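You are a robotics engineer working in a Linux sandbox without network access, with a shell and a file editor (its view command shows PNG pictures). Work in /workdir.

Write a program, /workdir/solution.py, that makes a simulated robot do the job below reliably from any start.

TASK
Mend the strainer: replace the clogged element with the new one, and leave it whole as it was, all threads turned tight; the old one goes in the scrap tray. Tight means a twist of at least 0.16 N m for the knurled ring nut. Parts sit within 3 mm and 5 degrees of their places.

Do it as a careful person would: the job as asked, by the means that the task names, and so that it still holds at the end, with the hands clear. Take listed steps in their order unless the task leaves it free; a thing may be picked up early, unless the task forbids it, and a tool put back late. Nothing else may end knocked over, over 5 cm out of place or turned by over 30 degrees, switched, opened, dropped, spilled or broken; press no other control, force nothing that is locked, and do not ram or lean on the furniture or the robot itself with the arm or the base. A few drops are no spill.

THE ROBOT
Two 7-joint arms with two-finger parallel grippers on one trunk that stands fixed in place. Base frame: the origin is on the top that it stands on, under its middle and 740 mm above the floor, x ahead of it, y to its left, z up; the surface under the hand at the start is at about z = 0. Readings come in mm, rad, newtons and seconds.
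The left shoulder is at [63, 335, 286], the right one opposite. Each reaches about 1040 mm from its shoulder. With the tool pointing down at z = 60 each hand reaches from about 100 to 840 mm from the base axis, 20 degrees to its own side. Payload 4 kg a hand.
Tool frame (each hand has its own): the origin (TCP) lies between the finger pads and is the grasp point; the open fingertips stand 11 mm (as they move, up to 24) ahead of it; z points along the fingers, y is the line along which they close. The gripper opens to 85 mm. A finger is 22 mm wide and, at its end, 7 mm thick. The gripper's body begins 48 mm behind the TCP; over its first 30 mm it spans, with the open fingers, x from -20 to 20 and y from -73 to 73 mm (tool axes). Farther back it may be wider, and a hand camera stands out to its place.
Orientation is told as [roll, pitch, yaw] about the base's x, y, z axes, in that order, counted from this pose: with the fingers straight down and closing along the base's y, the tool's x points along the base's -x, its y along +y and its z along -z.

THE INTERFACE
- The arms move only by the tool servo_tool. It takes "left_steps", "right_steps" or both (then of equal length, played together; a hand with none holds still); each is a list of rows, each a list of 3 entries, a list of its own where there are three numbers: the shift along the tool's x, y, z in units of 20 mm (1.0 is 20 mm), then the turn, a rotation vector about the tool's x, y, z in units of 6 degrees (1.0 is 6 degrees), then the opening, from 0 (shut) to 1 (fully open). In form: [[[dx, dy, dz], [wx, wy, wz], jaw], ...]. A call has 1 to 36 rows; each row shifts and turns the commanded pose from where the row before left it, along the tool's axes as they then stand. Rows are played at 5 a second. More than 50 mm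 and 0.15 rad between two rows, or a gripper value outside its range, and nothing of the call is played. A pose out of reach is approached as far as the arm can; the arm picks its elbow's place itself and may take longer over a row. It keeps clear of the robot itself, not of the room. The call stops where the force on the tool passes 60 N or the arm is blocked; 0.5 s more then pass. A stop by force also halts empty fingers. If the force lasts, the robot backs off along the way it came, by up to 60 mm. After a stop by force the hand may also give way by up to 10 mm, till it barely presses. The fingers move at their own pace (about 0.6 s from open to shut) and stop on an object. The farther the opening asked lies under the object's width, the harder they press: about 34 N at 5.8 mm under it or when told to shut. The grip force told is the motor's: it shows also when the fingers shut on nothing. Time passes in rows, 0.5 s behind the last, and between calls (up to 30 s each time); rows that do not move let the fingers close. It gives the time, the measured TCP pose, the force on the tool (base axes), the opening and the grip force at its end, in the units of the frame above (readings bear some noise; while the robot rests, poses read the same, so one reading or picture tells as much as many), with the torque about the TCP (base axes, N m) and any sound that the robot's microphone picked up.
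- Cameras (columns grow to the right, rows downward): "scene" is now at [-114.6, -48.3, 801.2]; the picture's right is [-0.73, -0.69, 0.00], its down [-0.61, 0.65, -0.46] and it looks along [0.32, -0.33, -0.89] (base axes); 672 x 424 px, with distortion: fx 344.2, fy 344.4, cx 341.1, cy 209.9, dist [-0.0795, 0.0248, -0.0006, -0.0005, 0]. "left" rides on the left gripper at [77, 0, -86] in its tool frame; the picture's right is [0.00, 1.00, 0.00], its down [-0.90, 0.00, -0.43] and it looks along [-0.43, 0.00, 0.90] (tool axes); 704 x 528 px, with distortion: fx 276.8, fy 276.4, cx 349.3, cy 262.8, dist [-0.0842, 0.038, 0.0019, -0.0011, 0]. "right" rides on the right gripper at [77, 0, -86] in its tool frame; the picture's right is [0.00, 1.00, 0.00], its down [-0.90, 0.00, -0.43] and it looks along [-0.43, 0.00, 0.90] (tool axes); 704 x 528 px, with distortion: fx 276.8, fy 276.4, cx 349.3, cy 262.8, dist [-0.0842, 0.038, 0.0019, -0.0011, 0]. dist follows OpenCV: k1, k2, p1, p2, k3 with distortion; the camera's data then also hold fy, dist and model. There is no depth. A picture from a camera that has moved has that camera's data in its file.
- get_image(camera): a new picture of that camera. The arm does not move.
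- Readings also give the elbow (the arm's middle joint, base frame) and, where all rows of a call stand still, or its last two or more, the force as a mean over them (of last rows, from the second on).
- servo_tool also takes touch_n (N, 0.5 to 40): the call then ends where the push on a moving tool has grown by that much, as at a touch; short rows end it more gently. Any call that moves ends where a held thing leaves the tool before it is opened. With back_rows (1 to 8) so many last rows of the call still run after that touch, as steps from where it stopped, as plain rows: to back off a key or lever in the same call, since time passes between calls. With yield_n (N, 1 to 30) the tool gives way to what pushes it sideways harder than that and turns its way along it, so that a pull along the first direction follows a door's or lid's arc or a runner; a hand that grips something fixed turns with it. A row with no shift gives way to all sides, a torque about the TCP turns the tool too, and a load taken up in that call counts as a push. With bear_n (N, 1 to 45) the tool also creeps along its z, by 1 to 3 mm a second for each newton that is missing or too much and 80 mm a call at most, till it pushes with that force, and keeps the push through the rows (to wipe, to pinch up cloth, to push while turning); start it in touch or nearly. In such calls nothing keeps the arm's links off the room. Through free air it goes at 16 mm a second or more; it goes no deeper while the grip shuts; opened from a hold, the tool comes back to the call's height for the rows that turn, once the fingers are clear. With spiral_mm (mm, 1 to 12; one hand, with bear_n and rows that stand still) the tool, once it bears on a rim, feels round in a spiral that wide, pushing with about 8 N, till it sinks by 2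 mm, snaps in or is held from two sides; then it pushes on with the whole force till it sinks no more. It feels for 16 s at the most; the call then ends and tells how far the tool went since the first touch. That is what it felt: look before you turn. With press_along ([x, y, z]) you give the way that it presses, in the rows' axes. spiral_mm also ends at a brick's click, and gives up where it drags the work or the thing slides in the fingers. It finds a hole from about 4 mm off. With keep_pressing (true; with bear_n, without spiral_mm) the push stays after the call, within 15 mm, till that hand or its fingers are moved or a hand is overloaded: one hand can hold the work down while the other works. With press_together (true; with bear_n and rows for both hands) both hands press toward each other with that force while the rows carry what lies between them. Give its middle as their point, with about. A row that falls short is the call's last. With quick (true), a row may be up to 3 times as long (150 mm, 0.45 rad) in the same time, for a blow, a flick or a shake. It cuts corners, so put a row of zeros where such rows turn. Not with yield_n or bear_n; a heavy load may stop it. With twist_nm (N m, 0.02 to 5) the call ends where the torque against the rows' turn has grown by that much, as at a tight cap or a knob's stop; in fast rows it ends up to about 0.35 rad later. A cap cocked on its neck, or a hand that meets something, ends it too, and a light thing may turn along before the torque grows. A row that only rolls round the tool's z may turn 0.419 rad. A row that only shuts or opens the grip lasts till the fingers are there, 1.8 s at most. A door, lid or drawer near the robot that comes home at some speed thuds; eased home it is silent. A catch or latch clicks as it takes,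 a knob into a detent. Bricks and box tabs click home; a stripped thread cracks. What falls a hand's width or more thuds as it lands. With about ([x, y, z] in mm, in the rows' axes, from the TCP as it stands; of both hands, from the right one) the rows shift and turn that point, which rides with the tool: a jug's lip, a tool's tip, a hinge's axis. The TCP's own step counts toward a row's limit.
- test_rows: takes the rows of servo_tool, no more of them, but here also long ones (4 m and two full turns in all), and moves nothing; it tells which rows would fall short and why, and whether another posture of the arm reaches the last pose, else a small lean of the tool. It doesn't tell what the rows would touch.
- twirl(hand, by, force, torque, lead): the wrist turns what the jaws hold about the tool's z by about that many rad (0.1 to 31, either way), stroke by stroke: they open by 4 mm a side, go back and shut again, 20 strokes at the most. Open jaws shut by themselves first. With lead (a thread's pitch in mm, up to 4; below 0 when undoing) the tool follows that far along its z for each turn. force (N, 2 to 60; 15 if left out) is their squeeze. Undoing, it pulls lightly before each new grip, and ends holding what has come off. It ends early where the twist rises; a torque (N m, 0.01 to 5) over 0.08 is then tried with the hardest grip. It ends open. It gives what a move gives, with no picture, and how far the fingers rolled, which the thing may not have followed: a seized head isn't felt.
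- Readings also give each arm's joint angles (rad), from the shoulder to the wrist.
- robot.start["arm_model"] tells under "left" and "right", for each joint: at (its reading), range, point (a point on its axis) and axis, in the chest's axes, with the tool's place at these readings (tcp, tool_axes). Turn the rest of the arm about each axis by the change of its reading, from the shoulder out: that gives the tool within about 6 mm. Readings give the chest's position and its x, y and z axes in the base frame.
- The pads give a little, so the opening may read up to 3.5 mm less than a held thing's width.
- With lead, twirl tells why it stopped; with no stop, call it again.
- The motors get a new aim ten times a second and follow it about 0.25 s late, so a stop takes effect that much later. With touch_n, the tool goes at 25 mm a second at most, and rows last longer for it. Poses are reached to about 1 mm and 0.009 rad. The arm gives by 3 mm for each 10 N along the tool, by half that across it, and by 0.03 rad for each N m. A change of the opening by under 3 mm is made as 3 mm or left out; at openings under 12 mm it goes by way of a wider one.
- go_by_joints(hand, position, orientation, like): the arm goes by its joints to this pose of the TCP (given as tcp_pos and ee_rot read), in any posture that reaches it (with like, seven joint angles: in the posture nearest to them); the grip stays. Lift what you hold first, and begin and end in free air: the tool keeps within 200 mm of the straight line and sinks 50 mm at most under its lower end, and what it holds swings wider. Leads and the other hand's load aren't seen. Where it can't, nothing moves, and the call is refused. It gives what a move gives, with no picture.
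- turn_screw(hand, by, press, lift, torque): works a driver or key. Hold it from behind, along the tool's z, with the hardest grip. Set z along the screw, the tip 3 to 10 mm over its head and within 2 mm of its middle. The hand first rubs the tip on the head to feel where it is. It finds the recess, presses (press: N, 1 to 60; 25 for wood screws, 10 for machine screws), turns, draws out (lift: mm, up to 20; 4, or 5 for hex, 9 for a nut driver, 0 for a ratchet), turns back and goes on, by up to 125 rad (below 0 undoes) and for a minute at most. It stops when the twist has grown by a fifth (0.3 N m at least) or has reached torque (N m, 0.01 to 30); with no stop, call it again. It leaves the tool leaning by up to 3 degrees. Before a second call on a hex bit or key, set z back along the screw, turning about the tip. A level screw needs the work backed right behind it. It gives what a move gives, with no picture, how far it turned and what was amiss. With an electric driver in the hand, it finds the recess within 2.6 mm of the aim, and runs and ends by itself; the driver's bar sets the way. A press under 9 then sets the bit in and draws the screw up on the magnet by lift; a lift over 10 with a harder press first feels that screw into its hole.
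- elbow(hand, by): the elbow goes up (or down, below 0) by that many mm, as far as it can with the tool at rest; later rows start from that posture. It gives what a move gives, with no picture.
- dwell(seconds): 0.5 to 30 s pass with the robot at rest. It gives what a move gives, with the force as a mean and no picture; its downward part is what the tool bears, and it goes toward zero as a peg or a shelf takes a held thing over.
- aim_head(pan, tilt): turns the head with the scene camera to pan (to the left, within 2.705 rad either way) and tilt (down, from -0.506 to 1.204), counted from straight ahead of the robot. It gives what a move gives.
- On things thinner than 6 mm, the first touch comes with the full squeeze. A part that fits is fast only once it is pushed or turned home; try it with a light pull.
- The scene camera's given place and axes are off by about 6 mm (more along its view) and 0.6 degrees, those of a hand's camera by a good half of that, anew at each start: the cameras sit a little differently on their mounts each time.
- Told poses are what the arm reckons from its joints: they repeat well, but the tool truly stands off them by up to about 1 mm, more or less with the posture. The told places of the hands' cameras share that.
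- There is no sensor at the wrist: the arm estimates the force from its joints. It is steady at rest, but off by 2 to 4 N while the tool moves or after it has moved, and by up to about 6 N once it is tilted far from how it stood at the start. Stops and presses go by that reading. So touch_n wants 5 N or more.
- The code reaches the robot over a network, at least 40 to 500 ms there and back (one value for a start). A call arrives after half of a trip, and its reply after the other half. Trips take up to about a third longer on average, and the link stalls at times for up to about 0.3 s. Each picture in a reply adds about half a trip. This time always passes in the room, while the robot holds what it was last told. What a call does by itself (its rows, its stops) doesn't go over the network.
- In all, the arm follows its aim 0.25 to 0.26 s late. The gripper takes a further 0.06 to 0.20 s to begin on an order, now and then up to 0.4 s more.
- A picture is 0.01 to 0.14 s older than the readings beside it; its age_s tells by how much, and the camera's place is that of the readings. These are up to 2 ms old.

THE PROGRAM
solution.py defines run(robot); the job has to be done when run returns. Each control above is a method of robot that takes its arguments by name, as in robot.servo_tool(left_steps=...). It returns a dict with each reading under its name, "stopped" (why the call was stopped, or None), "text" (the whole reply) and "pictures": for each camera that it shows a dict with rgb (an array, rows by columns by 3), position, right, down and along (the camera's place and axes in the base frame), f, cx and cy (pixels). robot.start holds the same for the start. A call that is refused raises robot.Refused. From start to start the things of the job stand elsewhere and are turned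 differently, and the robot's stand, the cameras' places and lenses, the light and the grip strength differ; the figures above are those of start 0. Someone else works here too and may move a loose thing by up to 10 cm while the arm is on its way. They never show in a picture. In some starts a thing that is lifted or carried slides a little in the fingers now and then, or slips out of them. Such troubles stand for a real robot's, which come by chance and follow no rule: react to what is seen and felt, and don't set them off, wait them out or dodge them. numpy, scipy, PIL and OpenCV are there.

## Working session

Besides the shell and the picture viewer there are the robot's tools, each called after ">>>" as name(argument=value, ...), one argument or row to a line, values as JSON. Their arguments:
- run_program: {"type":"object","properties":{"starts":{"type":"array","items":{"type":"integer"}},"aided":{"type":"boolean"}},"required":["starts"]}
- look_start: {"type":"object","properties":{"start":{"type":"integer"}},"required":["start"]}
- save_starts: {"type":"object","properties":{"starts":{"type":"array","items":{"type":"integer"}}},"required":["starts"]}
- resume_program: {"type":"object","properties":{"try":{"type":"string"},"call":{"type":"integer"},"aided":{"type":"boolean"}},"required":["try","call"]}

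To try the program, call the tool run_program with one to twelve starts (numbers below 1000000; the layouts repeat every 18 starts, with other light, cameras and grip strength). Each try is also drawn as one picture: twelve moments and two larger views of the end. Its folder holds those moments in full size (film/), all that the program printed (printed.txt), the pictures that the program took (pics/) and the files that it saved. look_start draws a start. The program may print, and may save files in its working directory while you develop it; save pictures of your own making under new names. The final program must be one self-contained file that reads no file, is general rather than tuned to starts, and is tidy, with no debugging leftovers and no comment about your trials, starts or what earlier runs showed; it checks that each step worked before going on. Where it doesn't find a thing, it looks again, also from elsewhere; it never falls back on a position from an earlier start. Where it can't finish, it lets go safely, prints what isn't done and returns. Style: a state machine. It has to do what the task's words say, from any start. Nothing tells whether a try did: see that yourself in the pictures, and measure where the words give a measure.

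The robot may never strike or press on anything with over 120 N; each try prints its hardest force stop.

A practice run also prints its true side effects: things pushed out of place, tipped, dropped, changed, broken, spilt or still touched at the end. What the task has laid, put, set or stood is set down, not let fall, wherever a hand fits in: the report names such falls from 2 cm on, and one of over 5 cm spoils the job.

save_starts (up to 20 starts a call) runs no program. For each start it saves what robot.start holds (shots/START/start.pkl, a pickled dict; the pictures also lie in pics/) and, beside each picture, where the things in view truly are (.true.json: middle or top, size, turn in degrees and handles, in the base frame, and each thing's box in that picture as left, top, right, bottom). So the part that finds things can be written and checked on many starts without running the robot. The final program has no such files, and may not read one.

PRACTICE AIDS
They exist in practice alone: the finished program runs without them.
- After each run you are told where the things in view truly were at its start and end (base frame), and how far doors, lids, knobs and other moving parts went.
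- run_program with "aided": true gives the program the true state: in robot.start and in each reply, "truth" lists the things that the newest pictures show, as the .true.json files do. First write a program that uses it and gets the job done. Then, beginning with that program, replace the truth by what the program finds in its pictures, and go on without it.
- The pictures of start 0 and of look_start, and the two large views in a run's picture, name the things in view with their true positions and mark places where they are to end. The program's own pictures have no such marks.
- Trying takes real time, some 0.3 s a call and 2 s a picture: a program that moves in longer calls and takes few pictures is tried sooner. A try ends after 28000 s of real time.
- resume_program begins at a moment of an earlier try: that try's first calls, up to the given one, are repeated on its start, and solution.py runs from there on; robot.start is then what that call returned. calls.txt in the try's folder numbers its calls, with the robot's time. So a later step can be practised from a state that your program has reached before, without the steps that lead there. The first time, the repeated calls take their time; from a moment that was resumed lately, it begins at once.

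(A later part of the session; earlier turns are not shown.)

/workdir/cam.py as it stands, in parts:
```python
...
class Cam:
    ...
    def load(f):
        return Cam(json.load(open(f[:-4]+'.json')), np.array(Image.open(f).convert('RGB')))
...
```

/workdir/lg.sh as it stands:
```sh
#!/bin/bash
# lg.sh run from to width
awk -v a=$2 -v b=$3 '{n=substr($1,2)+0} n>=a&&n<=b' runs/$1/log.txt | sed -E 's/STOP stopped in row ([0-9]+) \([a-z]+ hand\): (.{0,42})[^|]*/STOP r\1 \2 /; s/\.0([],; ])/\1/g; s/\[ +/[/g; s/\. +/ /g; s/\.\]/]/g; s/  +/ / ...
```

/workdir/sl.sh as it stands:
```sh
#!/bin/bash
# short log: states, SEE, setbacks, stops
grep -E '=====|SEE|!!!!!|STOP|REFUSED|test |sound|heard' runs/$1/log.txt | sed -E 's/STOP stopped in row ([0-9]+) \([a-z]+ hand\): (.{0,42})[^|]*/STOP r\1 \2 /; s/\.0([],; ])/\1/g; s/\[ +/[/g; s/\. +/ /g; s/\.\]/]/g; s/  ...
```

View /workdir/runs/018_start0/film.png

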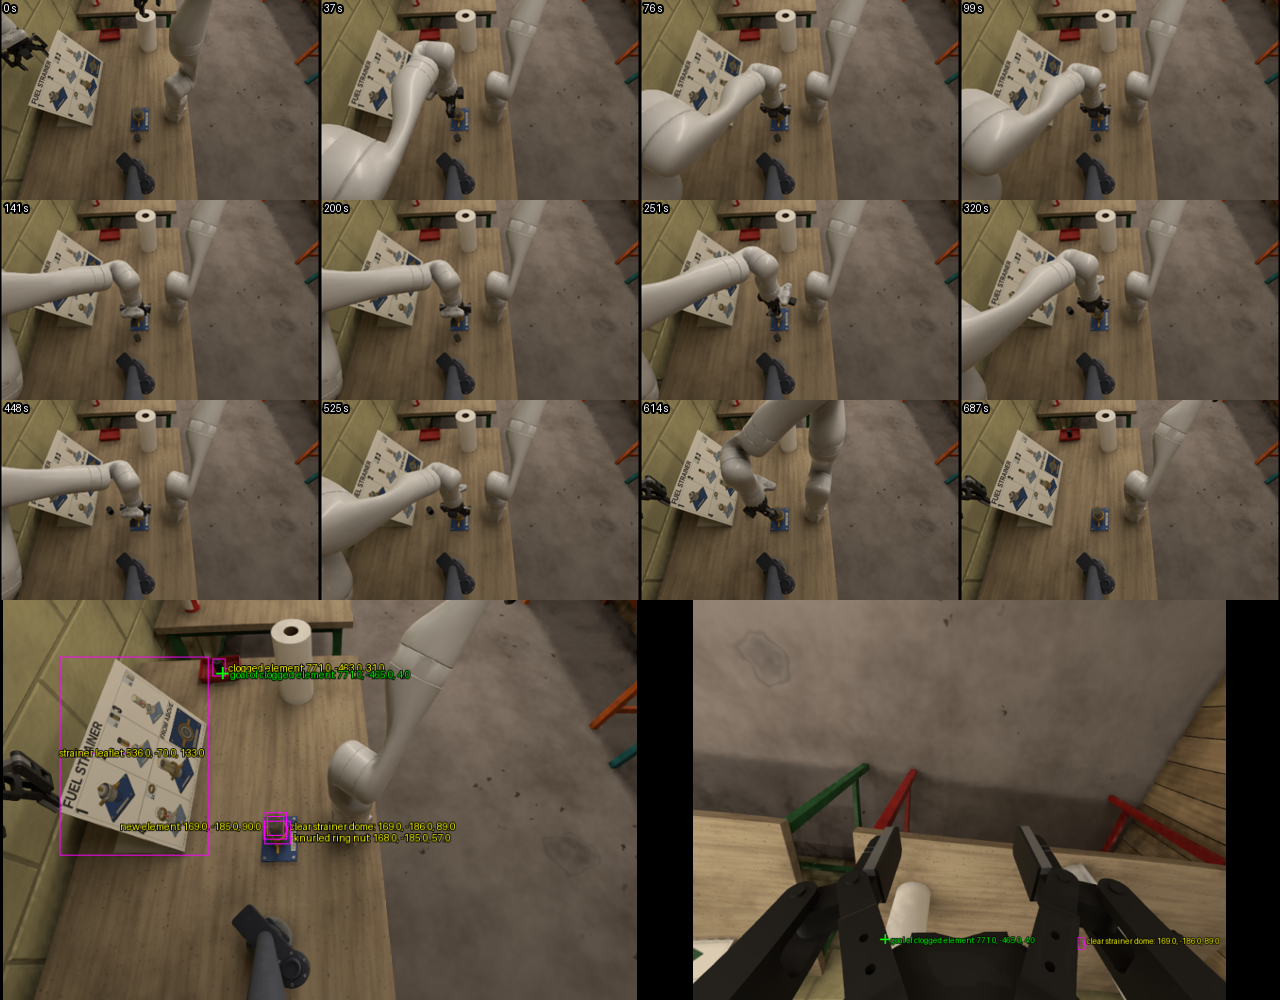

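```bash
cd /workdir && ./lg.sh 018_start0 330 368 230; python - <<'E'
import pickle
V=pickle.load(open('/workdir/runs/018_start0/views.pkl','rb'))
for k,t in V[-1]['known'].items(): print(t)
E
```

```text
#330 [548] L 14 [169.3, -185.2, 78.7] [0, -0.002, 2.194] F [2.9, -0.6, 2.6] Tz -0.05 w 70.3 g 0 q3 0.059 | 
#331 [549] L 1 [168.5, -185.9, 78.8] [-0.002, -0.002, 2.194] F [1.1, -1.1, 2.1] Tz -0.02 w 57.8 g 19.8 q3 0.061 | 
#332 [550] L 1 [168.5, -185.9, 78.8] [-0.002, -0.002, 2.194] F [1, 0.2, 6] Tz -0.01 w 57.8 g 19.4 q3 0.059 | 
#333 [554] L 17 {'twist_nm': 0.25} [168.1, -185.1, 77.9] [-0.002, 0.004, -0.82] F [-1.6, 1.6, 3.6] Tz 0.08 w 57.8 g 19.9 q3 -0.726 | new [169 -185 90] y-143 t0; cle [169 -186 89] y-45 t0; knu [168 -185 57] y63 t0; clo [309 -106 27
#334 [556] L 1 [168.1, -185.1, 77.8] [-0.002, 0.004, -0.824] F [0.2, -0.3, 1] Tz -0.03 w 70.3 g 0.2 q3 -0.726 | new [169 -185 90] y-143 t0; cle [169 -186 89] y-45 t0; knu [168 -185 57] y62 t0; clo [309 -106 27] y-27 t0
#335 [556] L 1 [168.5, -185.8, 78] [-0.002, 0.004, -0.824] F [0.1, -0.2, 0.3] Tz -0.02 w 70.3 g 0 q3 -0.726 | 
#336 [560] L 14 [168.3, -185.5, 78.8] [0, 0, 2.191] F [-0.1, -0.9, 1.2] Tz -0.19 w 70.3 g 0.1 q3 0.049 | 
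#337 [561] L 1 [168.5, -185.4, 78.8] [0, 0, 2.189] F [0.3, -0.9, 1.6] Tz -0.19 w 58.1 g 19.3 q3 0.049 | 
#338 [562] L 1 [168.5, -185.4, 78.8] [0, 0, 2.189] F [0, 0.4, 5.5] Tz -0.18 w 58.1 g 19.3 q3 0.049 | 
#339 [563] L 17 {'twist_nm': 0.25} [168.5, -185.6, 78.6] [0, 0, 1.941] F [0.6, -1.6, 1.3] Tz -0.11 w 57.8 g 18.8 q3 -0.024 STOP r4 the torque grew by the amount asked; the c | new [169 -185 90] y-143 t0; cle [169 -186 89] y-45 t0;
#340 [564] L 1 [168.4, -185.5, 78.5] [0, 0, 1.95] F [0, -0.9, 0.6] Tz 0.04 w 70 g 0 q3 -0.021 | 
#341 [565] L 1 [168.5, -185.6, 78.6] [0, 0, 1.95] F [0, -1.1, 0.7] Tz 0.05 w 70 g 0.1 q3 -0.021 | 
#342 [566] L 2 [168.5, -185.5, 78.6] [0, 0, 1.95] F [0, -1.1, 0.5] Tz 0.04 w 70 g 0.1 q3 -0.021 | 
#343 [567] L 1 [168.5, -185.5, 78.6] [0, 0, 1.95] F [0, -1, 0.7] Tz 0.06 w 57.8 g 33.5 q3 -0.021 | 
#344 [568] L 2 [168.5, -185.5, 78.6] [0, 0, 1.902] F [-0.6, -1, 1.6] Tz 0.39 w 57.8 g 33.4 q3 -0.035 | new [169 -185 90] y-143 t0; cle [169 -186 89] y-45 t0; knu [168 -185 57] y41 t0; clo [309 -106 27] y-27 t0
#345 [569] L 2 [168.4, -185.6, 78.6] [0, 0, 1.862] F [-0.7, -1, 2.7] Tz 0.39 w 57.8 g 33.8 q3 -0.045 | new [169 -185 90] y-143 t0; cle [169 -186 89] y-45 t0; knu [168 -185 57] y39 t0; clo [309 -106 27] y-27 t0
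#346 [570] L 2 [168.4, -185.6, 78.7] [0, 0, 1.82] F [0.2, -2, 0.9] Tz 0.68 w 57.8 g 33.4 q3 -0.058 | 
#347 [571] L 2 [168.5, -185.8, 78.7] [0, 0, 1.775] F [0, -1.4, 1.1] Tz 0.95 w 58.1 g 33.9 q3 -0.07 | 
#348 [572] L 2 [168.4, -185.8, 78.8] [0, 0, 1.718] F [0.9, -0.2, 0.8] Tz 0.58 w 58.1 g 33.4 q3 -0.086 | 
#349 [573] L 2 [168.3, -185.4, 78.9] [0, 0, 1.658] F [-0.1, -2.1, 1.4] Tz 0.36 w 57.8 g 33.5 q3 -0.103 | 
#350 [574] L 2 [168.3, -185.3, 78.9] [0, 0, 1.616] F [-1.4, -1.3, 1.1] Tz 0.68 w 57.8 g 34.1 q3 -0.113 | 
#351 [575] L 2 [168.3, -185.3, 78.9] [0, 0, 1.573] F [0, -2, 1.4] Tz 0.73 w 57.8 g 33.4 q3 -0.126 | 
#352 [576] L 2 [168.3, -185.3, 78.8] [0, 0.002, 1.52] F [0.1, -0.5, 0.1] Tz 0.81 w 58.1 g 33.5 q3 -0.14 | 
#353 [577] L 1 [168.3, -185.3, 78.8] [0, 0.002, 1.499] F [0.7, -0.3, 0.2] Tz -0.05 w 70 g 0.1 q3 -0.147 | 
#353 [577] SEE bears_twist True undone 3.8
#354 [578] L 3 [168.8, -185.5, 79.2] [0, 0, 1.95] F [-0.5, -1.3, 0.8] Tz -0.13 w 70 g 0.1 q3 -0.03 | 
#355 [580] L 1 [168.4, -185.2, 79] [0.002, 0, 1.951] F [-0.6, -2.1, 1] Tz -0.14 w 58.1 g 33.5 q3 -0.031 | 
#356 [581] L 2 [168.4, -185.2, 79] [0.002, 0, 1.906] F [-0.3, -0.8, 1.1] Tz 0.23 w 57.8 g 33.7 q3 -0.044 | 
#357 [582] L 2 [168.4, -185.3, 79] [0.002, 0, 1.859] F [-0.1, -0.7, 0] Tz 0.35 w 57.8 g 33.5 q3 -0.056 | 
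#358 [583] L 2 [168.5, -185.7, 79] [0.002, 0.002, 1.821] F [0.3, -0.4, 2.6] Tz 0.45 w 57.8 g 33.2 q3 -0.068 | 
#359 [584] L 2 [168.4, -185.4, 79] [0.002, 0, 1.767] F [0.8, -0.5, 1.5] Tz 0.47 w 58.1 g 32.9 q3 -0.082 | 
#360 [585] L 2 [168.4, -185.5, 79] [0.001, 0, 1.715] F [-0.5, -0.9, 1.8] Tz 0.33 w 58.1 g 32.8 q3 -0.096 | 
#361 [586] L 2 [168.3, -185.4, 79] [0, 0, 1.658] F [-0.5, -1.8, 0.6] Tz 0.11 w 57.8 g 33.2 q3 -0.112 | 
#362 [587] L 2 [168.3, -185.5, 79] [0, 0, 1.618] F [-0.1, -1.5, 0.9] Tz 0.37 w 57.8 g 32.8 q3 -0.122 | 
#363 [588] L 2 [168.3, -185.6, 79] [0, 0, 1.57] F [-0.8, -0.2, 0.5] Tz 0.81 w 57.8 g 33.8 q3 -0.136 | 
#364 [589] L 2 [168.3, -185.6, 79] [0, 0.002, 1.522] F [-0.7, -1.6, 2] Tz 0.77 w 58.1 g 33.6 q3 -0.148 | 
#365 [590] L 2 [168.2, -185.7, 79] [0, 0.002, 1.459] F [1.4, -0.5, 1.3] Tz 0.45 w 58.1 g 33.7 q3 -0.166 | 
#366 [592] L 1 [168.3, -185.4, 78.7] [-0.002, 0, 1.449] F [0.7, -0.6, 1.8] Tz -0.04 w 70 g 0 q3 -0.168 | 
#366 [592] SEE bears_twist True undone 3.8
#367 [592] L 1 [168.3, -185.4, 78.6] [-0.002, 0, 1.449] F [0.7, -0.6, 1.8] Tz -0.06 w 70 g 0.1 q3 -0.168 | 
#368 [594] L 5 [168.4, -185.6, 79.1] [0.004, -0.002, 2.267] F [-0.2, -0.5, 0] Tz -0.19 w 70 g 0 q3 0.066 | 
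{'name': 'new element', 'centre': [169.0, -185.0, 90.0], 'size': [30.0, 30.0, 54.0], 'yaw': -143.0, 'tilt': 0, 'foot_top_z': [63.0, 117.0]}
{'name': 'clear strainer dome', 'centre': [169.0, -186.0, 89.0], 'size': [49.0, 49.0, 64.0], 'yaw': -45.0, 'tilt': 0, 'foot_top_z': [57.0, 121.0]}
{'name': 'knurled ring nut', 'centre': [168.0, -185.0, 57.0], 'size': [58.0, 58.0, 15.0], 'yaw': 39.0, 'tilt': 0, 'foot_top_z': [49.0, 64.0]}
{'name': 'clogged element', 'centre': [771.0, -463.0, 31.0], 'size': [30.0, 30.0, 54.0], 'yaw': -64.0, 'tilt': 0, 'foot_top_z': [4.0, 58.0]}
{'name': 'scrap', 'top': [771.0, -465.0, 4.0], 'size': [134.0, 94.0], 'yaw': 50.0}
{'name': 'strainer leaflet', 'centre': [536.0, -70.0, 133.0], 'size': [420.0, 193.0, 265.0], 'yaw': -45.0, 'tilt': 0, 'foot_top_z': [0.0, 265.0]}
{'name': 'shop paper roll', 'centre': [508.0, -581.0, 115.0], 'size': [112.0, 112.0, 230.0], 'yaw': 49.0, 'tilt': 0, 'foot_top_z': [0.0, 230.0]}
{'name': 'scrap tray', 'centre': [771.0, -465.0, 15.0], 'size': [140.0, 100.0, 30.0], 'yaw': 50.0, 'tilt': 0, 'foot_top_z': [0.0, 30.0]}
{'name': 'lubricant can', 'centre': [1169.0, -620.0, 81.0], 'size': [66.0, 66.0, 162.0], 'yaw': -35.0, 'tilt': 0, 'foot_top_z': [0.0, 162.0]}
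```

>>> run_program(
  starts=[10,17,8,6,4,14,5,7,11,13,15],
  aided=true,
)

```text
start 10: the program ran to its end; ended at 663 s after 365 calls; force stops 0; side effects: none; picture: runs/019_start10/film.png
truly, at the start (base frame, mm): new element middle [184.0, -173.0, 27.0], turned -89.0 degrees; clear strainer dome middle [62.0, -150.0, 89.0], turned -45.0 degrees; knurled ring nut middle [62.0, -150.0, 57.0], turned -45.0 degrees; clogged element middle [62.0, -150.0, 90.0], turned -45.0 degrees; scrap top [708.0, -215.0, 4.0], turned 59.0 degrees; shop paper roll middle [402.0, -546.0, 115.0], turned 49.0 degrees; strainer leaflet middle [404.0, -68.0, 133.0], turned -60.0 degrees
truly, at the end (base frame, mm): new element middle [62.0, -150.0, 90.0], turned -102.0 degrees; clear strainer dome middle [62.0, -150.0, 89.0], turned -45.0 degrees; knurled ring nut middle [62.0, -150.0, 57.0], turned 29.0 degrees; clogged element middle [705.0, -213.0, 31.0], turned -75.0 degrees; strainer leaflet middle [404.0, -68.0, 133.0], turned -60.0 degrees
The strainer is mended, and the clogged element is in the scrap tray.

start 17: the program ran to its end; ended at 61 s after 72 calls; force stops 0; side effects: none; picture: runs/019_start17/film.png
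truly, at the start (base frame, mm): clear strainer dome middle [62.0, -221.0, 89.0], turned -45.0 degrees; knurled ring nut middle [62.0, -221.0, 57.0], turned -45.0 degrees; clogged element middle [62.0, -221.0, 90.0], turned -45.0 degrees; scrap top [628.0, -405.0, 4.0], turned 37.0 degrees; shop paper roll middle [402.0, -617.0, 115.0], turned 49.0 degrees; strainer leaflet middle [354.0, -245.0, 133.0], turned -37.0 degrees; scrap tray middle [628.0, -405.0, 15.0], turned 37.0 degrees
truly, at the end (base frame, mm): new element middle [169.0, -436.0, 27.0], turned 125.0 degrees; clear strainer dome middle [62.0, -221.0, 89.0], turned -45.0 degrees; knurled ring nut middle [62.0, -221.0, 57.0], turned -45.0 degrees; clogged element middle [62.0, -221.0, 90.0], turned -45.0 degrees
Setback while trying to locate the strainer: the left hand finds no way to the strainer.
Setback while trying to locate the strainer: the left hand finds no way to the strainer.
Setback while trying to locate the strainer: the left hand finds no way to the strainer.
Setback while trying to locate the strainer: the left hand finds no way to the strainer.
Setback while trying to locate the strainer: the left hand finds no way to the strainer.
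Setback while trying to locate the strainer: the left hand finds no way to the strainer.
Setback while trying to locate the strainer: the left hand finds no way to the strainer.
Not done: locate the strainer; undo the ring nut; take off the dome and the ring nut; take out the clogged element; bring the new element within reach; fit the new element; put back the dome and the ring nut; tighten the ring nut; put the clogged element in the scrap tray.

start 8: the program ran to its end; ended at 694 s after 402 calls; force stops 0; side effects: none; picture: runs/019_start8/film.png
truly, at the start (base frame, mm): new element middle [49.0, -216.0, 27.0], turned -174.0 degrees; clear strainer dome middle [98.0, -115.0, 89.0], turned -45.0 degrees; knurled ring nut middle [98.0, -115.0, 57.0], turned -45.0 degrees; clogged element middle [98.0, -115.0, 90.0], turned -45.0 degrees; shop paper roll middle [437.0, -510.0, 115.0], turned 49.0 degrees; strainer leaflet middle [433.0, -131.0, 133.0], turned -56.0 degrees; scrap tray middle [771.0, -254.0, 15.0], turned 38.0 degrees
truly, at the end (base frame, mm): new element middle [98.0, -114.0, 90.0], turned -169.0 degrees; clear strainer dome middle [97.0, -115.0, 89.0], turned -51.0 degrees; knurled ring nut middle [98.0, -115.0, 57.0], turned 38.0 degrees; clogged element middle [771.0, -255.0, 31.0], turned -41.0 degrees; scrap top [771.0, -254.0, 4.0], turned 38.0 degrees; strainer leaflet middle [433.0, -131.0, 133.0], turned -56.0 degrees
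Setback while trying to put back the dome and the ring nut: the dome has left the left hand.
The strainer is mended, and the clogged element is in the scrap tray.

start 6: the program ran to its end; ended at 789 s after 413 calls; force stops 0; side effects: none; picture: runs/019_start6/film.png
truly, at the start (base frame, mm): new element middle [393.0, -430.0, 27.0], turned 164.0 degrees; clear strainer dome middle [133.0, -221.0, 89.0], turned -45.0 degrees; knurled ring nut middle [133.0, -221.0, 57.0], turned -45.0 degrees; clogged element middle [133.0, -221.0, 90.0], turned -45.0 degrees; scrap top [678.0, -371.0, 4.0], turned 65.0 degrees; shop paper roll middle [473.0, -616.0, 115.0], turned 49.0 degrees; strainer leaflet middle [396.0, -86.0, 133.0], turned -63.0 degrees; scrap tray middle [678.0, -371.0, 15.0], turned 65.0 degrees
truly, at the end (base frame, mm): new element middle [133.0, -221.0, 90.0], turned -134.0 degrees; clear strainer dome middle [133.0, -221.0, 89.0], turned -63.0 degrees; knurled ring nut middle [133.0, -221.0, 57.0], turned 36.0 degrees; clogged element middle [185.0, -133.0, 27.0], turned -46.0 degrees; scrap top [678.0, -371.0, 4.0], turned 65.0 degrees; strainer leaflet middle [396.0, -86.0, 133.0], turned -63.0 degrees
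Setback while trying to take out the clogged element: the clogged element has left the left hand.
Setback while trying to put the clogged element in the scrap tray: the right hand cannot get at the clogged element.
Setback while trying to put the clogged element in the scrap tray: the right hand cannot get at the clogged element.
Setback while trying to put the clogged element in the scrap tray: the right hand cannot get at the clogged element.
Setback while trying to put the clogged element in the scrap tray: the right hand cannot get at the clogged element.
Setback while trying to put the clogged element in the scrap tray: the right hand cannot get at the clogged element.
Setback while trying to put the clogged element in the scrap tray: the right hand cannot get at the clogged element.
Setback while trying to put the clogged element in the scrap tray: the right hand cannot get at the clogged element.
Not done: put the clogged element in the scrap tray.

start 4: the program ran to its end; ended at 718 s after 415 calls; force stops 0; side effects: none; picture: runs/019_start4/film.png
truly, at the start (base frame, mm): new element middle [249.0, -366.0, 27.0], turned -73.0 degrees; clear strainer dome middle [168.0, -256.0, 89.0], turned -45.0 degrees; knurled ring nut middle [168.0, -256.0, 57.0], turned -45.0 degrees; clogged element middle [168.0, -256.0, 90.0], turned -45.0 degrees; scrap top [806.0, -374.0, 4.0], turned 60.0 degrees; strainer leaflet middle [456.0, -190.0, 133.0], turned -26.0 degrees; shop paper roll middle [508.0, -652.0, 115.0], turned 49.0 degrees
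truly, at the end (base frame, mm): new element middle [169.0, -256.0, 90.0], turned -56.0 degrees; clear strainer dome middle [168.0, -256.0, 89.0], turned -46.0 degrees; knurled ring nut middle [168.0, -256.0, 57.0], turned -151.0 degrees; clogged element middle [803.0, -371.0, 31.0], turned -101.0 degrees; scrap top [806.0, -374.0, 4.0], turned 60.0 degrees
Setback while trying to fit the new element: the new element has left the left hand.
The strainer is mended, and the clogged element is in the scrap tray.

start 14: the program ran to its end; ended at 756 s after 352 calls; force stops 0; side effects: none; picture: runs/019_start14/film.png
truly, at the start (base frame, mm): new element middle [332.0, -212.0, 27.0], turned -28.0 degrees; clear strainer dome middle [168.0, -185.0, 89.0], turned -45.0 degrees; knurled ring nut middle [168.0, -185.0, 57.0], turned -45.0 degrees; clogged element middle [168.0, -185.0, 90.0], turned -45.0 degrees; scrap top [801.0, -239.0, 4.0], turned 35.0 degrees; shop paper roll middle [508.0, -581.0, 115.0], turned 49.0 degrees; strainer leaflet middle [513.0, -16.0, 133.0], turned -27.0 degrees
truly, at the end (base frame, mm): new element middle [168.0, -185.0, 90.0], turned -43.0 degrees; clear strainer dome middle [168.0, -186.0, 89.0], turned -45.0 degrees; knurled ring nut middle [168.0, -185.0, 57.0], turned 43.0 degrees; clogged element middle [801.0, -241.0, 31.0], turned -84.0 degrees; scrap top [801.0, -239.0, 4.0], turned 35.0 degrees; strainer leaflet middle [513.0, -16.0, 133.0], turned -27.0 degrees
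The strainer is mended, and the clogged element is in the scrap tray.

start 5: the program ran to its end; ended at 774 s after 397 calls; force stops 0; side effects: none; picture: runs/019_start5/film.png
truly, at the start (base frame, mm): new element middle [262.0, -330.0, 27.0], turned -68.0 degrees; clear strainer dome middle [168.0, -185.0, 89.0], turned -45.0 degrees; knurled ring nut middle [168.0, -185.0, 57.0], turned -45.0 degrees; clogged element middle [168.0, -185.0, 90.0], turned -45.0 degrees; shop paper roll middle [508.0, -581.0, 115.0], turned 49.0 degrees; strainer leaflet middle [460.0, -83.0, 133.0], turned -62.0 degrees
truly, at the end (base frame, mm): new element middle [169.0, -185.0, 90.0], turned -74.0 degrees; clear strainer dome middle [169.0, -186.0, 89.0], turned -45.0 degrees; knurled ring nut middle [168.0, -185.0, 57.0], turned 21.0 degrees; clogged element middle [859.0, -287.0, 31.0], turned -45.0 degrees; strainer leaflet middle [460.0, -83.0, 133.0], turned -62.0 degrees
The strainer is mended, and the clogged element is in the scrap tray.

start 7: the program did not end by itself; ended at 282 s after 142 calls; force stops 0; side effects: fs clogged is still touched; picture: runs/019_start7/film.png
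truly, at the start (base frame, mm): new element middle [349.0, -245.0, 27.0], turned 20.0 degrees; clear strainer dome middle [168.0, -185.0, 89.0], turned -45.0 degrees; knurled ring nut middle [168.0, -185.0, 57.0], turned -45.0 degrees; clogged element middle [168.0, -185.0, 90.0], turned -45.0 degrees; scrap top [820.0, -388.0, 4.0], turned 51.0 degrees; shop paper roll middle [508.0, -581.0, 115.0], turned 49.0 degrees; strainer leaflet middle [545.0, -184.0, 133.0], turned -40.0 degrees
truly, at the end (base frame, mm): new element middle [349.0, -245.0, 27.0], turned 20.0 degrees; clear strainer dome middle [249.0, -26.0, 32.0], turned -22.0 degrees; knurled ring nut middle [248.0, -26.0, 8.0], turned 45.0 degrees; clogged element middle [169.0, -186.0, 120.0], turned -45.0 degrees; strainer leaflet middle [545.0, -184.0, 133.0], turned -40.0 degrees

start 11: the program did not end by itself; ended at 285 s after 145 calls; force stops 0; side effects: fs clogged is still touched; picture: runs/019_start11/film.png
truly, at the start (base frame, mm): new element middle [229.0, -333.0, 27.0], turned 158.0 degrees; clear strainer dome middle [98.0, -185.0, 89.0], turned -45.0 degrees; knurled ring nut middle [98.0, -185.0, 57.0], turned -45.0 degrees; clogged element middle [98.0, -185.0, 90.0], turned -45.0 degrees; scrap top [704.0, -241.0, 4.0], turned 59.0 degrees; shop paper roll middle [437.0, -581.0, 115.0], turned 49.0 degrees; strainer leaflet middle [410.0, -82.0, 133.0], turned -39.0 degrees; scrap tray middle [704.0, -241.0, 15.0], turned 59.0 degrees
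truly, at the end (base frame, mm): new element middle [229.0, -333.0, 27.0], turned 158.0 degrees; clear strainer dome middle [-82.0, -186.0, 32.0], turned -65.0 degrees; knurled ring nut middle [-82.0, -186.0, 8.0], turned 18.0 degrees; clogged element middle [98.0, -186.0, 119.0], turned -46.0 degrees; strainer leaflet middle [412.0, -85.0, 133.0], turned -38.0 degrees
Setback while trying to undo the ring nut: the fingers have not got the ring nut.

start 13: the program ran to its end; ended at 648 s after 351 calls; force stops 0; side effects: none; picture: runs/019_start13/film.png
truly, at the start (base frame, mm): new element middle [272.0, -135.0, 27.0], turned -5.0 degrees; clear strainer dome middle [168.0, -185.0, 89.0], turned -45.0 degrees; knurled ring nut middle [168.0, -185.0, 57.0], turned -45.0 degrees; clogged element middle [168.0, -185.0, 90.0], turned -45.0 degrees; scrap top [817.0, -362.0, 4.0], turned 82.0 degrees; shop paper roll middle [508.0, -581.0, 115.0], turned 49.0 degrees; strainer leaflet middle [527.0, -113.0, 133.0], turned -60.0 degrees
truly, at the end (base frame, mm): new element middle [169.0, -185.0, 90.0], turned -17.0 degrees; clear strainer dome middle [168.0, -185.0, 89.0], turned -45.0 degrees; knurled ring nut middle [168.0, -185.0, 57.0], turned -148.0 degrees; clogged element middle [817.0, -360.0, 31.0], turned -135.0 degrees
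The strainer is mended, and the clogged element is in the scrap tray.

start 15: the program ran to its end; ended at 676 s after 380 calls; force stops 0; side effects: none; picture: runs/019_start15/film.png
truly, at the start (base frame, mm): new element middle [290.0, -135.0, 27.0], turned 57.0 degrees; clear strainer dome middle [168.0, -185.0, 89.0], turned -45.0 degrees; knurled ring nut middle [168.0, -185.0, 57.0], turned -45.0 degrees; clogged element middle [168.0, -185.0, 90.0], turned -45.0 degrees; shop paper roll middle [508.0, -581.0, 115.0], turned 49.0 degrees; strainer leaflet middle [496.0, -26.0, 133.0], turned -49.0 degrees
truly, at the end (base frame, mm): new element middle [168.0, -186.0, 90.0], turned 43.0 degrees; clear strainer dome middle [168.0, -185.0, 89.0], turned -48.0 degrees; knurled ring nut middle [168.0, -185.0, 57.0], turned 33.0 degrees; clogged element middle [788.0, -209.0, 31.0], turned -82.0 degrees; strainer leaflet middle [496.0, -26.0, 133.0], turned -49.0 degrees
Setback while trying to locate the strainer: the pictures of the strainer do not agree.
The strainer is mended, and the clogged element is in the scrap tray.
```

```bash
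cd /workdir; for s in 7 11; do echo "== $s"; tail -5 runs/019_start$s/printed.txt; ./sl.sh 019_start$s 170 | tail -12; tail -3 runs/019_start$s/calls.txt | cut -c1-200; done; echo; ./sl.sh 019_start17 220 | head -24
```

```text
== 7
#18 [44] SEE calibrate None [0.72, 0.59, 0.63, 0.82, 0.6, 0.95, 0.77] plate [168.7 -186.4] err [0.7 -1.4] yaw -0.1 leaf [545.2 -186.6] err [0.2 -2.6] yaw -0.2 roll [507 -
#18 [44] SEE see_part new element True [0.95] [349.4 -246.5] err [0.4 -1.5] lie None
#18 [44] ===== UNSCREW
#24 [57] test left hand would fall short: row 7 (row 7: joint 7 at its end (1 is at the shoulder); short by 0 mm and 0.14 rad; another posture of the arm reaches the last
#26 [57] SEE sweep [-0.8 2.2]
#118 [241] ===== LIFT_DOME
#119 [241] SEE see_part new element False [0.08] 
#130 [265] L 22 {'touch_n': 6} [248.6, -26.2, 51.5] [0.002, -0.003, 0.613] F [0.2, 0.4, 0.6] Tz 0.03 w 44.1 g 43.8 q3 -0.138 STOP r20 the force on the tool changed by as 
#131 [266] L 5 {'touch_n': 6} [248.5, -26.2, 51.5] [0.002, -0.003, 0.61] F [-0.3, 0.3, 1.2] Tz 0.06 w 44.1 g 43.1 q3 -0.14 STOP r3 the force on the tool changed by as muc
#133 [269] ===== PULL_OLD
#134 [269] SEE see_part new element True [0.73] [349.4 -245.9] err [0.4 -0.9] lie None
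#134 [269] SEE see_part dome True [0.77] [249.7 -24.8] err [1.7 1.2] lie None
140 278.9 s servo_tool
141 280.5 s servo_tool
142 281.6 s servo_tool
== 11
Setback while trying to undo the ring nut: the fingers have not got the ring nut.
#32 [74] !!!!! Setback('the fingers have not got the ring nut')
#32 [74] ===== UNSCREW
#38 [82] test left hand would fall short: row 7 (row 7: joint 7 at its end (1 is at the shoulder); short by 0 mm and 0.349 rad; another posture of the arm reaches the las
#39 [82] test left hand would fall short: row 7 (row 7: joint 7 at its end (1 is at the shoulder); short by 2 mm and 0.192 rad; another posture of the arm reaches the las
#41 [82] SEE sweep [-2.3 0.7]
#121 [245] ===== LIFT_DOME
#122 [245] SEE see_part new element False [0] 
#133 [268] L 22 {'touch_n': 6} [-82.1, -185.8, 50.9] [0.003, -0.002, 0.094] F [0, 1.9, 1.5] Tz 0.12 w 43.7 g 39.2 q3 -0.567 STOP r21 the force on the tool changed by as m
#134 [269] L 4 {'touch_n': 6} [-82.1, -185.6, 50.8] [0, -0.001, 0.096] F [-0.2, 0.7, 0.4] Tz 0.12 w 43.7 g 39.2 q3 -0.564 STOP r3 the force on the tool changed by as much
#136 [272] ===== PULL_OLD
#137 [272] SEE see_part new element True [0.74] [228.1 -328.6] err [-0.9 4.4] lie None
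#137 [272] SEE see_part dome False [0.01] 
143 281.8 s servo_tool
144 283.6 s servo_tool
145 284.7 s servo_tool

#0 [0] ===== SURVEY
#0 [0] SEE survey True [0.87, 0.73, 0.62, 0.72] plate [60.8 -230.2] err [-1.2 -9.2] yaw -0.1 leaf [351.2 -256.2] err [-2.8 -11.2] yaw -0.8 roll [401.2 -614.5] err [-0.8 2.5] yaw -49 [0 0 0]
#5 [13] SEE survey True [1, 0.81, 0.77, 0.72] plate [60.8 -230.2] err [-1.2 -9.2] yaw -0.4 leaf [351.9 -256.9] err [-2.1 -11.9] yaw -0.8 roll [395.2 -630 ] err [-6.8 -13 ] yaw -49 [0 0 0]
#6 [13] SEE see_part new element False [0.46] 
#7 [13] SEE see_part new element False [0.14] 
#8 [13] SEE see_part new element False [0.13] 
#11 [30] SEE see_part new element False [0.19] 
#14 [39] SEE see_part new element True [0.89] [175.2 -429.8] err [6.2 6.2] lie None
#14 [39] ===== LOCATE
#15 [39] test left hand would fall short: row 26, 27, 28 (row 26: the arm would meet the robot's body; short by 6 mm and 0 rad; no clear posture reaches the last pose from here; it does with the tool turned by 
#16 [39] test left hand would fall short: row 27, 28 (row 27: the arm would meet the robot's body; short by 9 mm and 0 rad; no clear posture reaches the last pose from here; it does with the tool turned by [-0.
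#17 [39] test left hand would fall short: row 27, 28 (row 27: the arm would meet the robot's body; short by 12 mm and 0.017 rad; no clear posture reaches the last pose from here; it does with the tool turned by [
#18 [39] test left hand would fall short: row 22, 23, 24, 25, 26, 27, 28 (row 22: the arm would meet the other arm; short by 9 mm and 0.017 rad; no clear posture reaches the last pose from here; it does with the 
#19 [39] test left hand would fall short: row 27, 28 (row 27: the arm would meet the other arm; short by 13 mm and 0 rad; no clear posture reaches the last pose from here; it does with the tool turned by [-0.12
#20 [39] test left hand would fall short: row 27, 28 (row 27: the arm would meet the other arm; short by 14 mm and 0 rad; no clear posture reaches the last pose from here; it does with the tool turned by [-0.12
#21 [39] test left hand would fall short: row 27, 28 (row 27: the arm would meet the other arm; short by 22 mm and 0.035 rad; no clear posture reaches the last pose from here; it does with the tool turned by [-0.
#22 [39] test left hand would fall short: row 27, 28 (row 27: the arm would meet the other arm; short by 11 mm and 0 rad; no clear posture reaches the last pose from here; it does with the tool turned by [-0.12
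#22 [39] !!!!! Setback('the left hand finds no way to the strainer')
#22 [39] ===== LOCATE
#23 [39] test left hand would fall short: row 26, 27, 28 (row 26: the arm would meet the robot's body; short by 6 mm and 0 rad; no clear posture reaches the last pose from here; it does with the tool turned by 
#24 [39] test left hand would fall short: row 27, 28 (row 27: the arm would meet the robot's body; short by 9 mm and 0 rad; no clear posture reaches the last pose from here; it does with the tool turned by [-0.
#25 [39] test left hand would fall short: row 27, 28 (row 27: the arm would meet the robot's body; short by 12 mm and 0.017 rad; no clear posture reaches the last pose from here; it does with the tool turned by [
#26 [39] test left hand would fall short: row 22, 23, 24, 25, 26, 27, 28 (row 22: the arm would meet the other arm; short by 9 mm and 0.017 rad; no clear posture reaches the last pose from here; it does with the 
#27 [39] test left hand would fall short: row 27, 28 (row 27: the arm would meet the other arm; short by 13 mm and 0 rad; no clear posture reaches the last pose from here; it does with the tool turned by [-0.12
```

```bash
cd /workdir && free -m; cat /sys/fs/cgroup/memory.max /sys/fs/cgroup/memory.events 2>/dev/null; tail -2 runs/019_start7/log.txt | cut -c1-200; grep -h cpu runs/019_start13/log.txt | tr '\n' ' '; ./lg.sh 019_start11 18 36 200
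```

```text
               total        used        free      shared  buff/cache   available
Mem:            3984         267        3814          13          53        3717
Swap:              0           0           0
#141 [280] L 5 {'touch_n': 40} [169.0, -186.1, 126.4] [0.0, 0.0, 0.337] F [0.0, -1.8, -0.7] Tz 0.0 w 29.9 g 43.6 q3 -0.248   | new [ 349. -245.   27.] y20 t0; cle [249. -26.  32.] y-22 t0; knu [248. -
#142 [282] L 2  [168.9, -186.9, 141.2] [0.0, 0.0, 0.337] F [-1.2, -1.3, -0.1] Tz -0.04 w 29.9 g 43.9 q3 -0.253   | new [ 349. -245.   27.] y20 t0; cle [249. -26.  32.] y-22 t0; knu [248. -26.   8.] y4
#6 [14] ----- cpu 16.0 #18 [46] ----- cpu 6.3 #112 [228] ----- cpu 0.7 #127 [256] ----- cpu 1.9 #142 [283] ----- cpu 3.2 #168 [322] ----- cpu 3.8 #194 [362] ----- cpu 2.4 #313 [569] ----- cpu 0.7 #349 [640] ----- cpu 12.1 #351 [648] ----- cpu 0.0 #18 [46] pic left | 
#18 [46] SEE calibrate None [0.64, 0.68, 0.76, 0.82, 0.61, 0.88, 0.77] plate [97.9 -185.5] err [-0.1 -0.5] yaw -0.3 leaf [409.8 -82.1] err [-0.2 -0.1] yaw 0.5 roll [435.6 -578.8] err [-1.4 2.2] yaw -4
#18 [46] SEE see_part new element True [0.94] [227.4 -332.2] err [-1.6 0.8] lie None
#18 [46] ----- cpu 6.6
#18 [46] ===== UNSCREW
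#19 [53] L 1 [99.9, -180.8, 170.1] [0.003, 0.002, 0.681] F [-0.6, 0.4, -0.7] Tz 0.01 w 70.3 g 0 q3 -0.051 | 
#21 [55] L 3 [98, -185.7, 159] [-0.003, -0.002, 0.442] F [0.1, 1.6, -0.3] Tz 0.05 w 70.3 g 0 q3 -0.115 | 
#22 [56] L 1 [98, -185.5, 159] [-0.003, -0.002, 0.442] F [-0.3, 0.9, 0.1] Tz 0.05 w 70.3 g 0.1 q3 -0.115 | 
#23 [60] L 16 {'touch_n': 12} [98.2, -185.4, 78.9] [-0.002, -0.002, 0.442] F [-0.3, 2.1, -0.9] Tz 0.06 w 70.3 g 0.1 q3 -0.094 | 
#24 [60] test left hand would fall short: row 7 (row 7: joint 7 at its end (1 is at the shoulder); short by 0 mm and 0.349 rad; another posture of the arm reaches the last pose)
#25 [60] test left hand would fall short: row 7 (row 7: joint 7 at its end (1 is at the shoulder); short by 2 mm and 0.192 rad; another posture of the arm reaches the last pose)
#27 [60] SEE sweep [-2.3 0.7]
#28 [65] L 13 [100.2, -186.2, 80.9] [0.005, -0.005, -2.337] F [0.3, -0.6, -0.7] Tz -0.09 w 70.3 g 0.1 q3 -1.639 | 
#29 [67] L 1 [98, -185.6, 87] [-0.002, -0.005, -2.344] F [-3.5, 5.1, 13.7] Tz -0.09 w 44 g 39.3 q3 -1.646 | new [229 -333 27] y158 t0; cle [98 -186 89] y-45 t0; knu [98 -185 57] y-45 t0; clo [98 -185 
#30 [69] L 1 [97.1, -185.8, 87.2] [-0.002, -0.005, -2.342] F [0.7, 0.1, -1.1] Tz -0.14 w 70.3 g 0.1 q3 -1.66 | 
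#31 [72] L 13 [94.9, -185.6, 76.9] [0, -0.002, 0.438] F [0.2, 0.3, 0.9] Tz 0.1 w 70.3 g 0 q3 -0.522 | 
#32 [74] L 6 [95.7, -185.1, 156.7] [0.002, 0, 0.438] F [1, 0.6, -0.1] Tz -0.02 w 70.3 g 0 q3 -0.581 | 
#32 [74] !!!!! Setback('the fingers have not got the ring nut')
#32 [74] ----- cpu 0.4
#32 [74] ===== UNSCREW
#33 [75] L 1 [95.8, -185, 156.6] [0.003, 0, 0.438] F [1.1, 0.3, 0.9] Tz -0.06 w 70.3 g 0 q3 -0.581 | 
#35 [77] L 1 [95.8, -185, 156.6] [0.003, 0, 0.438] F [1, 0.2, 0.9] Tz -0.06 w 70.3 g 0.1 q3 -0.581 | 
#36 [78] L 1 [96.6, -186.1, 157.6] [0.003, 0, 0.438] F [0.6, 0.4, 0.7] Tz -0.06 w 70.3 g 0 q3 -0.581 | 
```

```bash
cd /workdir && for s in 4 8 6; do echo "== $s"; n=$(grep -m1 'has left' runs/019_start$s/log.txt | sed -E 's/#([0-9]+).*/\1/'); ./lg.sh 019_start$s $((n-2)) $((n+9)) 290 | grep -v -e '-----'; done; echo; ./sl.sh 019_start15 230 | sed -n 5,9p
```

```text
== 4
#169 [314] L 6 [309.4, -316.1, 90.2] [0.002, 0, 2.424] F [-1, 2, 0.1] Tz -0.04 w 29.9 g 43.1 q3 0.073 | new [308 -315 72] y-67 t0; cle [8 -176 32] y-62 t0; knu [8 -176 8] y-166 t0; clo [149 -95 27] y-84 t0
#171 [317] L 9 [218.8, -286.7, 137.8] [0.003, 0.005, 2.58] F [-0.9, 0.4, 0.2] Tz -0.19 w 0 g 33.1 q3 0.101 STOP r6 the held thing left the tool; the commande | new [242 -297 27] y-67 t0; cle [8 -176 32] y-62 t0; knu [8 -176 8] y-166 t0; clo [149 -95 27] y-84 t0
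#171 [317] !!!!! Setback('the new element has left the left hand')
#172 [318] L 1 [219.1, -286.8, 137.5] [0, 0.002, 2.58] F [0.1, 0.8, -0.8] Tz -0.1 w 70.4 g 0 q3 0.101 | 
#173 [319] L 1 [219.1, -286.9, 137.6] [0, 0.002, 2.58] F [0.2, 0.8, -0.8] Tz -0.09 w 70.4 g 0.1 q3 0.101 | 
#174 [321] L 2 {'touch_n': 25} [218.9, -286.8, 166.1] [0, 0.004, 2.58] F [-1.4, 0, -0.7] Tz -0.05 w 70.4 g 0.1 q3 0.101 | 
#174 [321] ===== FIT_NEW
#175 [321] pic scene | 
#175 [321] SEE see_part clogged element True [0.71] [145.6 -93 ] err [-3.4 2 ] lie None
#175 [321] SEE see_part dome True [0.74] [9.5 -177 ] err [1.5 -1 ] lie None
#176 [321] pic left | 
#176 [321] SEE see_part new element False [0.4, 0.11] 
#177 [321] pic right | 
#177 [321] SEE see_part new element False [0.1, 0.1] 
#178 [321] pic scene | 
#178 [321] SEE see_part new element False [0.46, 0.4] 
#180 [330] L 15 [301.3, 105.2, 420.5] [0.003, 0.002, -3.135] F [-1.2, 0.5, -0.1] Tz -0.22 w 70.4 g 0.1 q3 0.255 | 
== 8
#173 [324] L 6 [-64.1, -193.9, 96.3] [-0.002, 0, -1.314] F [1.4, -1.4, -3.2] Tz -0.1 w 43.9 g 24.9 q3 -0.75 | new [98 -114 90] y-169 t0; cle [-64 -194 77] y-78 t0; knu [-64 -195 45] y10 t0
#175 [326] L 13 [-3.7, -198.3, 130.5] [-0.004, 0.035, -0.979] F [0.1, -0.7, -1.6] Tz -0.14 w 0 g 19.2 q3 -0.696 STOP r5 the held thing left the tool; the commande | new [98 -114 90] y-169 t0; cle [-30 -203 32] y-65 t0; knu [-30 -203 8] y24 t0
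#175 [326] !!!!! Setback('the dome has left the left hand')
#176 [327] L 1 [-3.6, -198.3, 130.3] [-0.002, 0.035, -0.979] F [0.2, -0.5, -1.3] Tz -0.18 w 69.8 g 0.1 q3 -0.696 | 
#177 [328] L 1 [-3.6, -198.3, 130.3] [-0.002, 0.035, -0.979] F [0.3, -0.8, -1.6] Tz -0.17 w 69.8 g 0 q3 -0.696 | 
#178 [330] L 3 {'touch_n': 25} [-3.5, -198.2, 165.5] [-0.002, 0.035, -0.979] F [1.1, -1, -1] Tz -0.15 w 69.8 g 0 q3 -0.719 | 
#178 [330] ===== FIT_DOME
#179 [330] pic scene | new [98 -114 90] y-169 t0; cle [-30 -203 32] y-65 t0; knu [-30 -203 8] y24 t0; clo [237 -154 27] y-29 t0
#179 [330] SEE see_part clogged element False [0.12] 
#180 [330] pic left | 
#180 [330] SEE see_part dome True [0.97] [-30.5 -202.4] err [-0.5 0.6] lie None
#181 [332] L 1 [-3.6, -198.1, 165.2] [0, 0.035, -0.979] F [1.3, -1, -1.1] Tz -0.16 w 69.8 g 0 q3 -0.719 | 
#183 [334] L 3 [-30, -202.6, 95.9] [0.003, 0, -1.009] F [1.7, -0.4, -1.6] Tz -0.12 w 69.8 g 0 q3 -0.667 | 
#184 [334] pic left | 
#184 [334] SEE see_part dome True [0.93] [-30.4 -202.2] err [-0.4 0.8] lie None
== 6
#138 [273] L 2 [133.1, -221.2, 139.8] [0, -0.002, -1.932] F [-0.3, -1.2, 0.1] Tz -0.13 w 30 g 22.5 q3 0.559 | new [393 -430 27] y164 t0; cle [274 -320 32] y-35 t0; knu [273 -321 8] y47 t0; clo [133 -220 119] y-45 t0
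#140 [277] L 11 [196.1, -105.5, 100.8] [-0.005, -0.009, -1.754] F [0.7, -1.5, 0.8] Tz -0.1 w 0 g 18.1 q3 0.578 STOP r9 the held thing left the tool; the commande | new [393 -430 27] y164 t0; cle [274 -320 32] y-35 t0; knu [273 -321 8] y47 t0; clo [185 -133 27] y-46 t0
#140 [277] !!!!! Setback('the clogged element has left the left hand')
#141 [278] L 1 [196.1, -105.6, 100.9] [-0.005, -0.007, -1.754] F [0.5, -1.7, 0.5] Tz -0.12 w 69.9 g 0.1 q3 0.579 | 
#142 [279] L 1 [196.1, -105.6, 100.9] [-0.005, -0.007, -1.754] F [0.6, -1.7, 0.3] Tz -0.11 w 69.9 g 0.1 q3 0.579 | 
#143 [283] L 5 {'touch_n': 25} [196.2, -105.2, 165.3] [-0.003, -0.009, -1.754] F [-1.3, 0.3, -0.6] Tz -0.11 w 69.9 g 0 q3 0.634 | 
#143 [283] ===== PULL_OLD
#144 [283] pic scene | 
#144 [283] SEE see_part new element True [0.77] [397.2 -433.5] err [4.2 -3.5] lie None
#144 [283] SEE see_part dome True [0.64] [278 -324.5] err [5 -3.5] lie None
#145 [283] pic left | 
#145 [283] SEE see_part clogged element True [0.84, 0.25] [185 -133] err [0 0] lie None
#145 [283] ===== FIT_NEW
#146 [283] pic scene | 
#146 [283] SEE see_part new element True [0.78, 0.51] [396.4 -433.6] err [3.4 -3.6] lie None
#146 [283] SEE see_part dome True [0.61] [278 -324.5] err [5 -3.5] lie None
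#146 [283] SEE see_part clogged element False [0.46, 0.37] 
#147 [289] L 1 [196.2, -105.1, 165] [-0.005, -0.007, -1.754] F [-1.2, 0.5, -0.8] Tz -0.11 w 69.9 g 0 q3 0.634 | 
#147 [289] ===== FETCH_NEW
#149 [293] L 10 [301.2, 105.2, 419.6] [-0.002, -0.003, -1.234] F [-0.5, -0.2, -0.2] Tz -0.04 w 69.9 g 0 q3 0.874 | 

#6 [13] ===== LOCATE
#18 [48] !!!!! Setback('the pictures of the strainer do not agree')
#18 [48] ===== LOCATE
#30 [67] SEE calibrate None [0.61, 0.6, 0.8, 0.62, 0.63, 0.87, 0.54, 0.82, 0.61, 0.98, 0.76] plate [167.8 -185.9] err [-0.2 -0.9] yaw 0.2 leaf [493.1 -28.2] err [-2.9 -2.2] yaw -0.6 roll [500.6 -580.9] err [-7.4 0.1] yaw -49 [-11 
#30 [67] SEE see_part new element True [0.83] [288 -136] err [-2 -1] lie None
```

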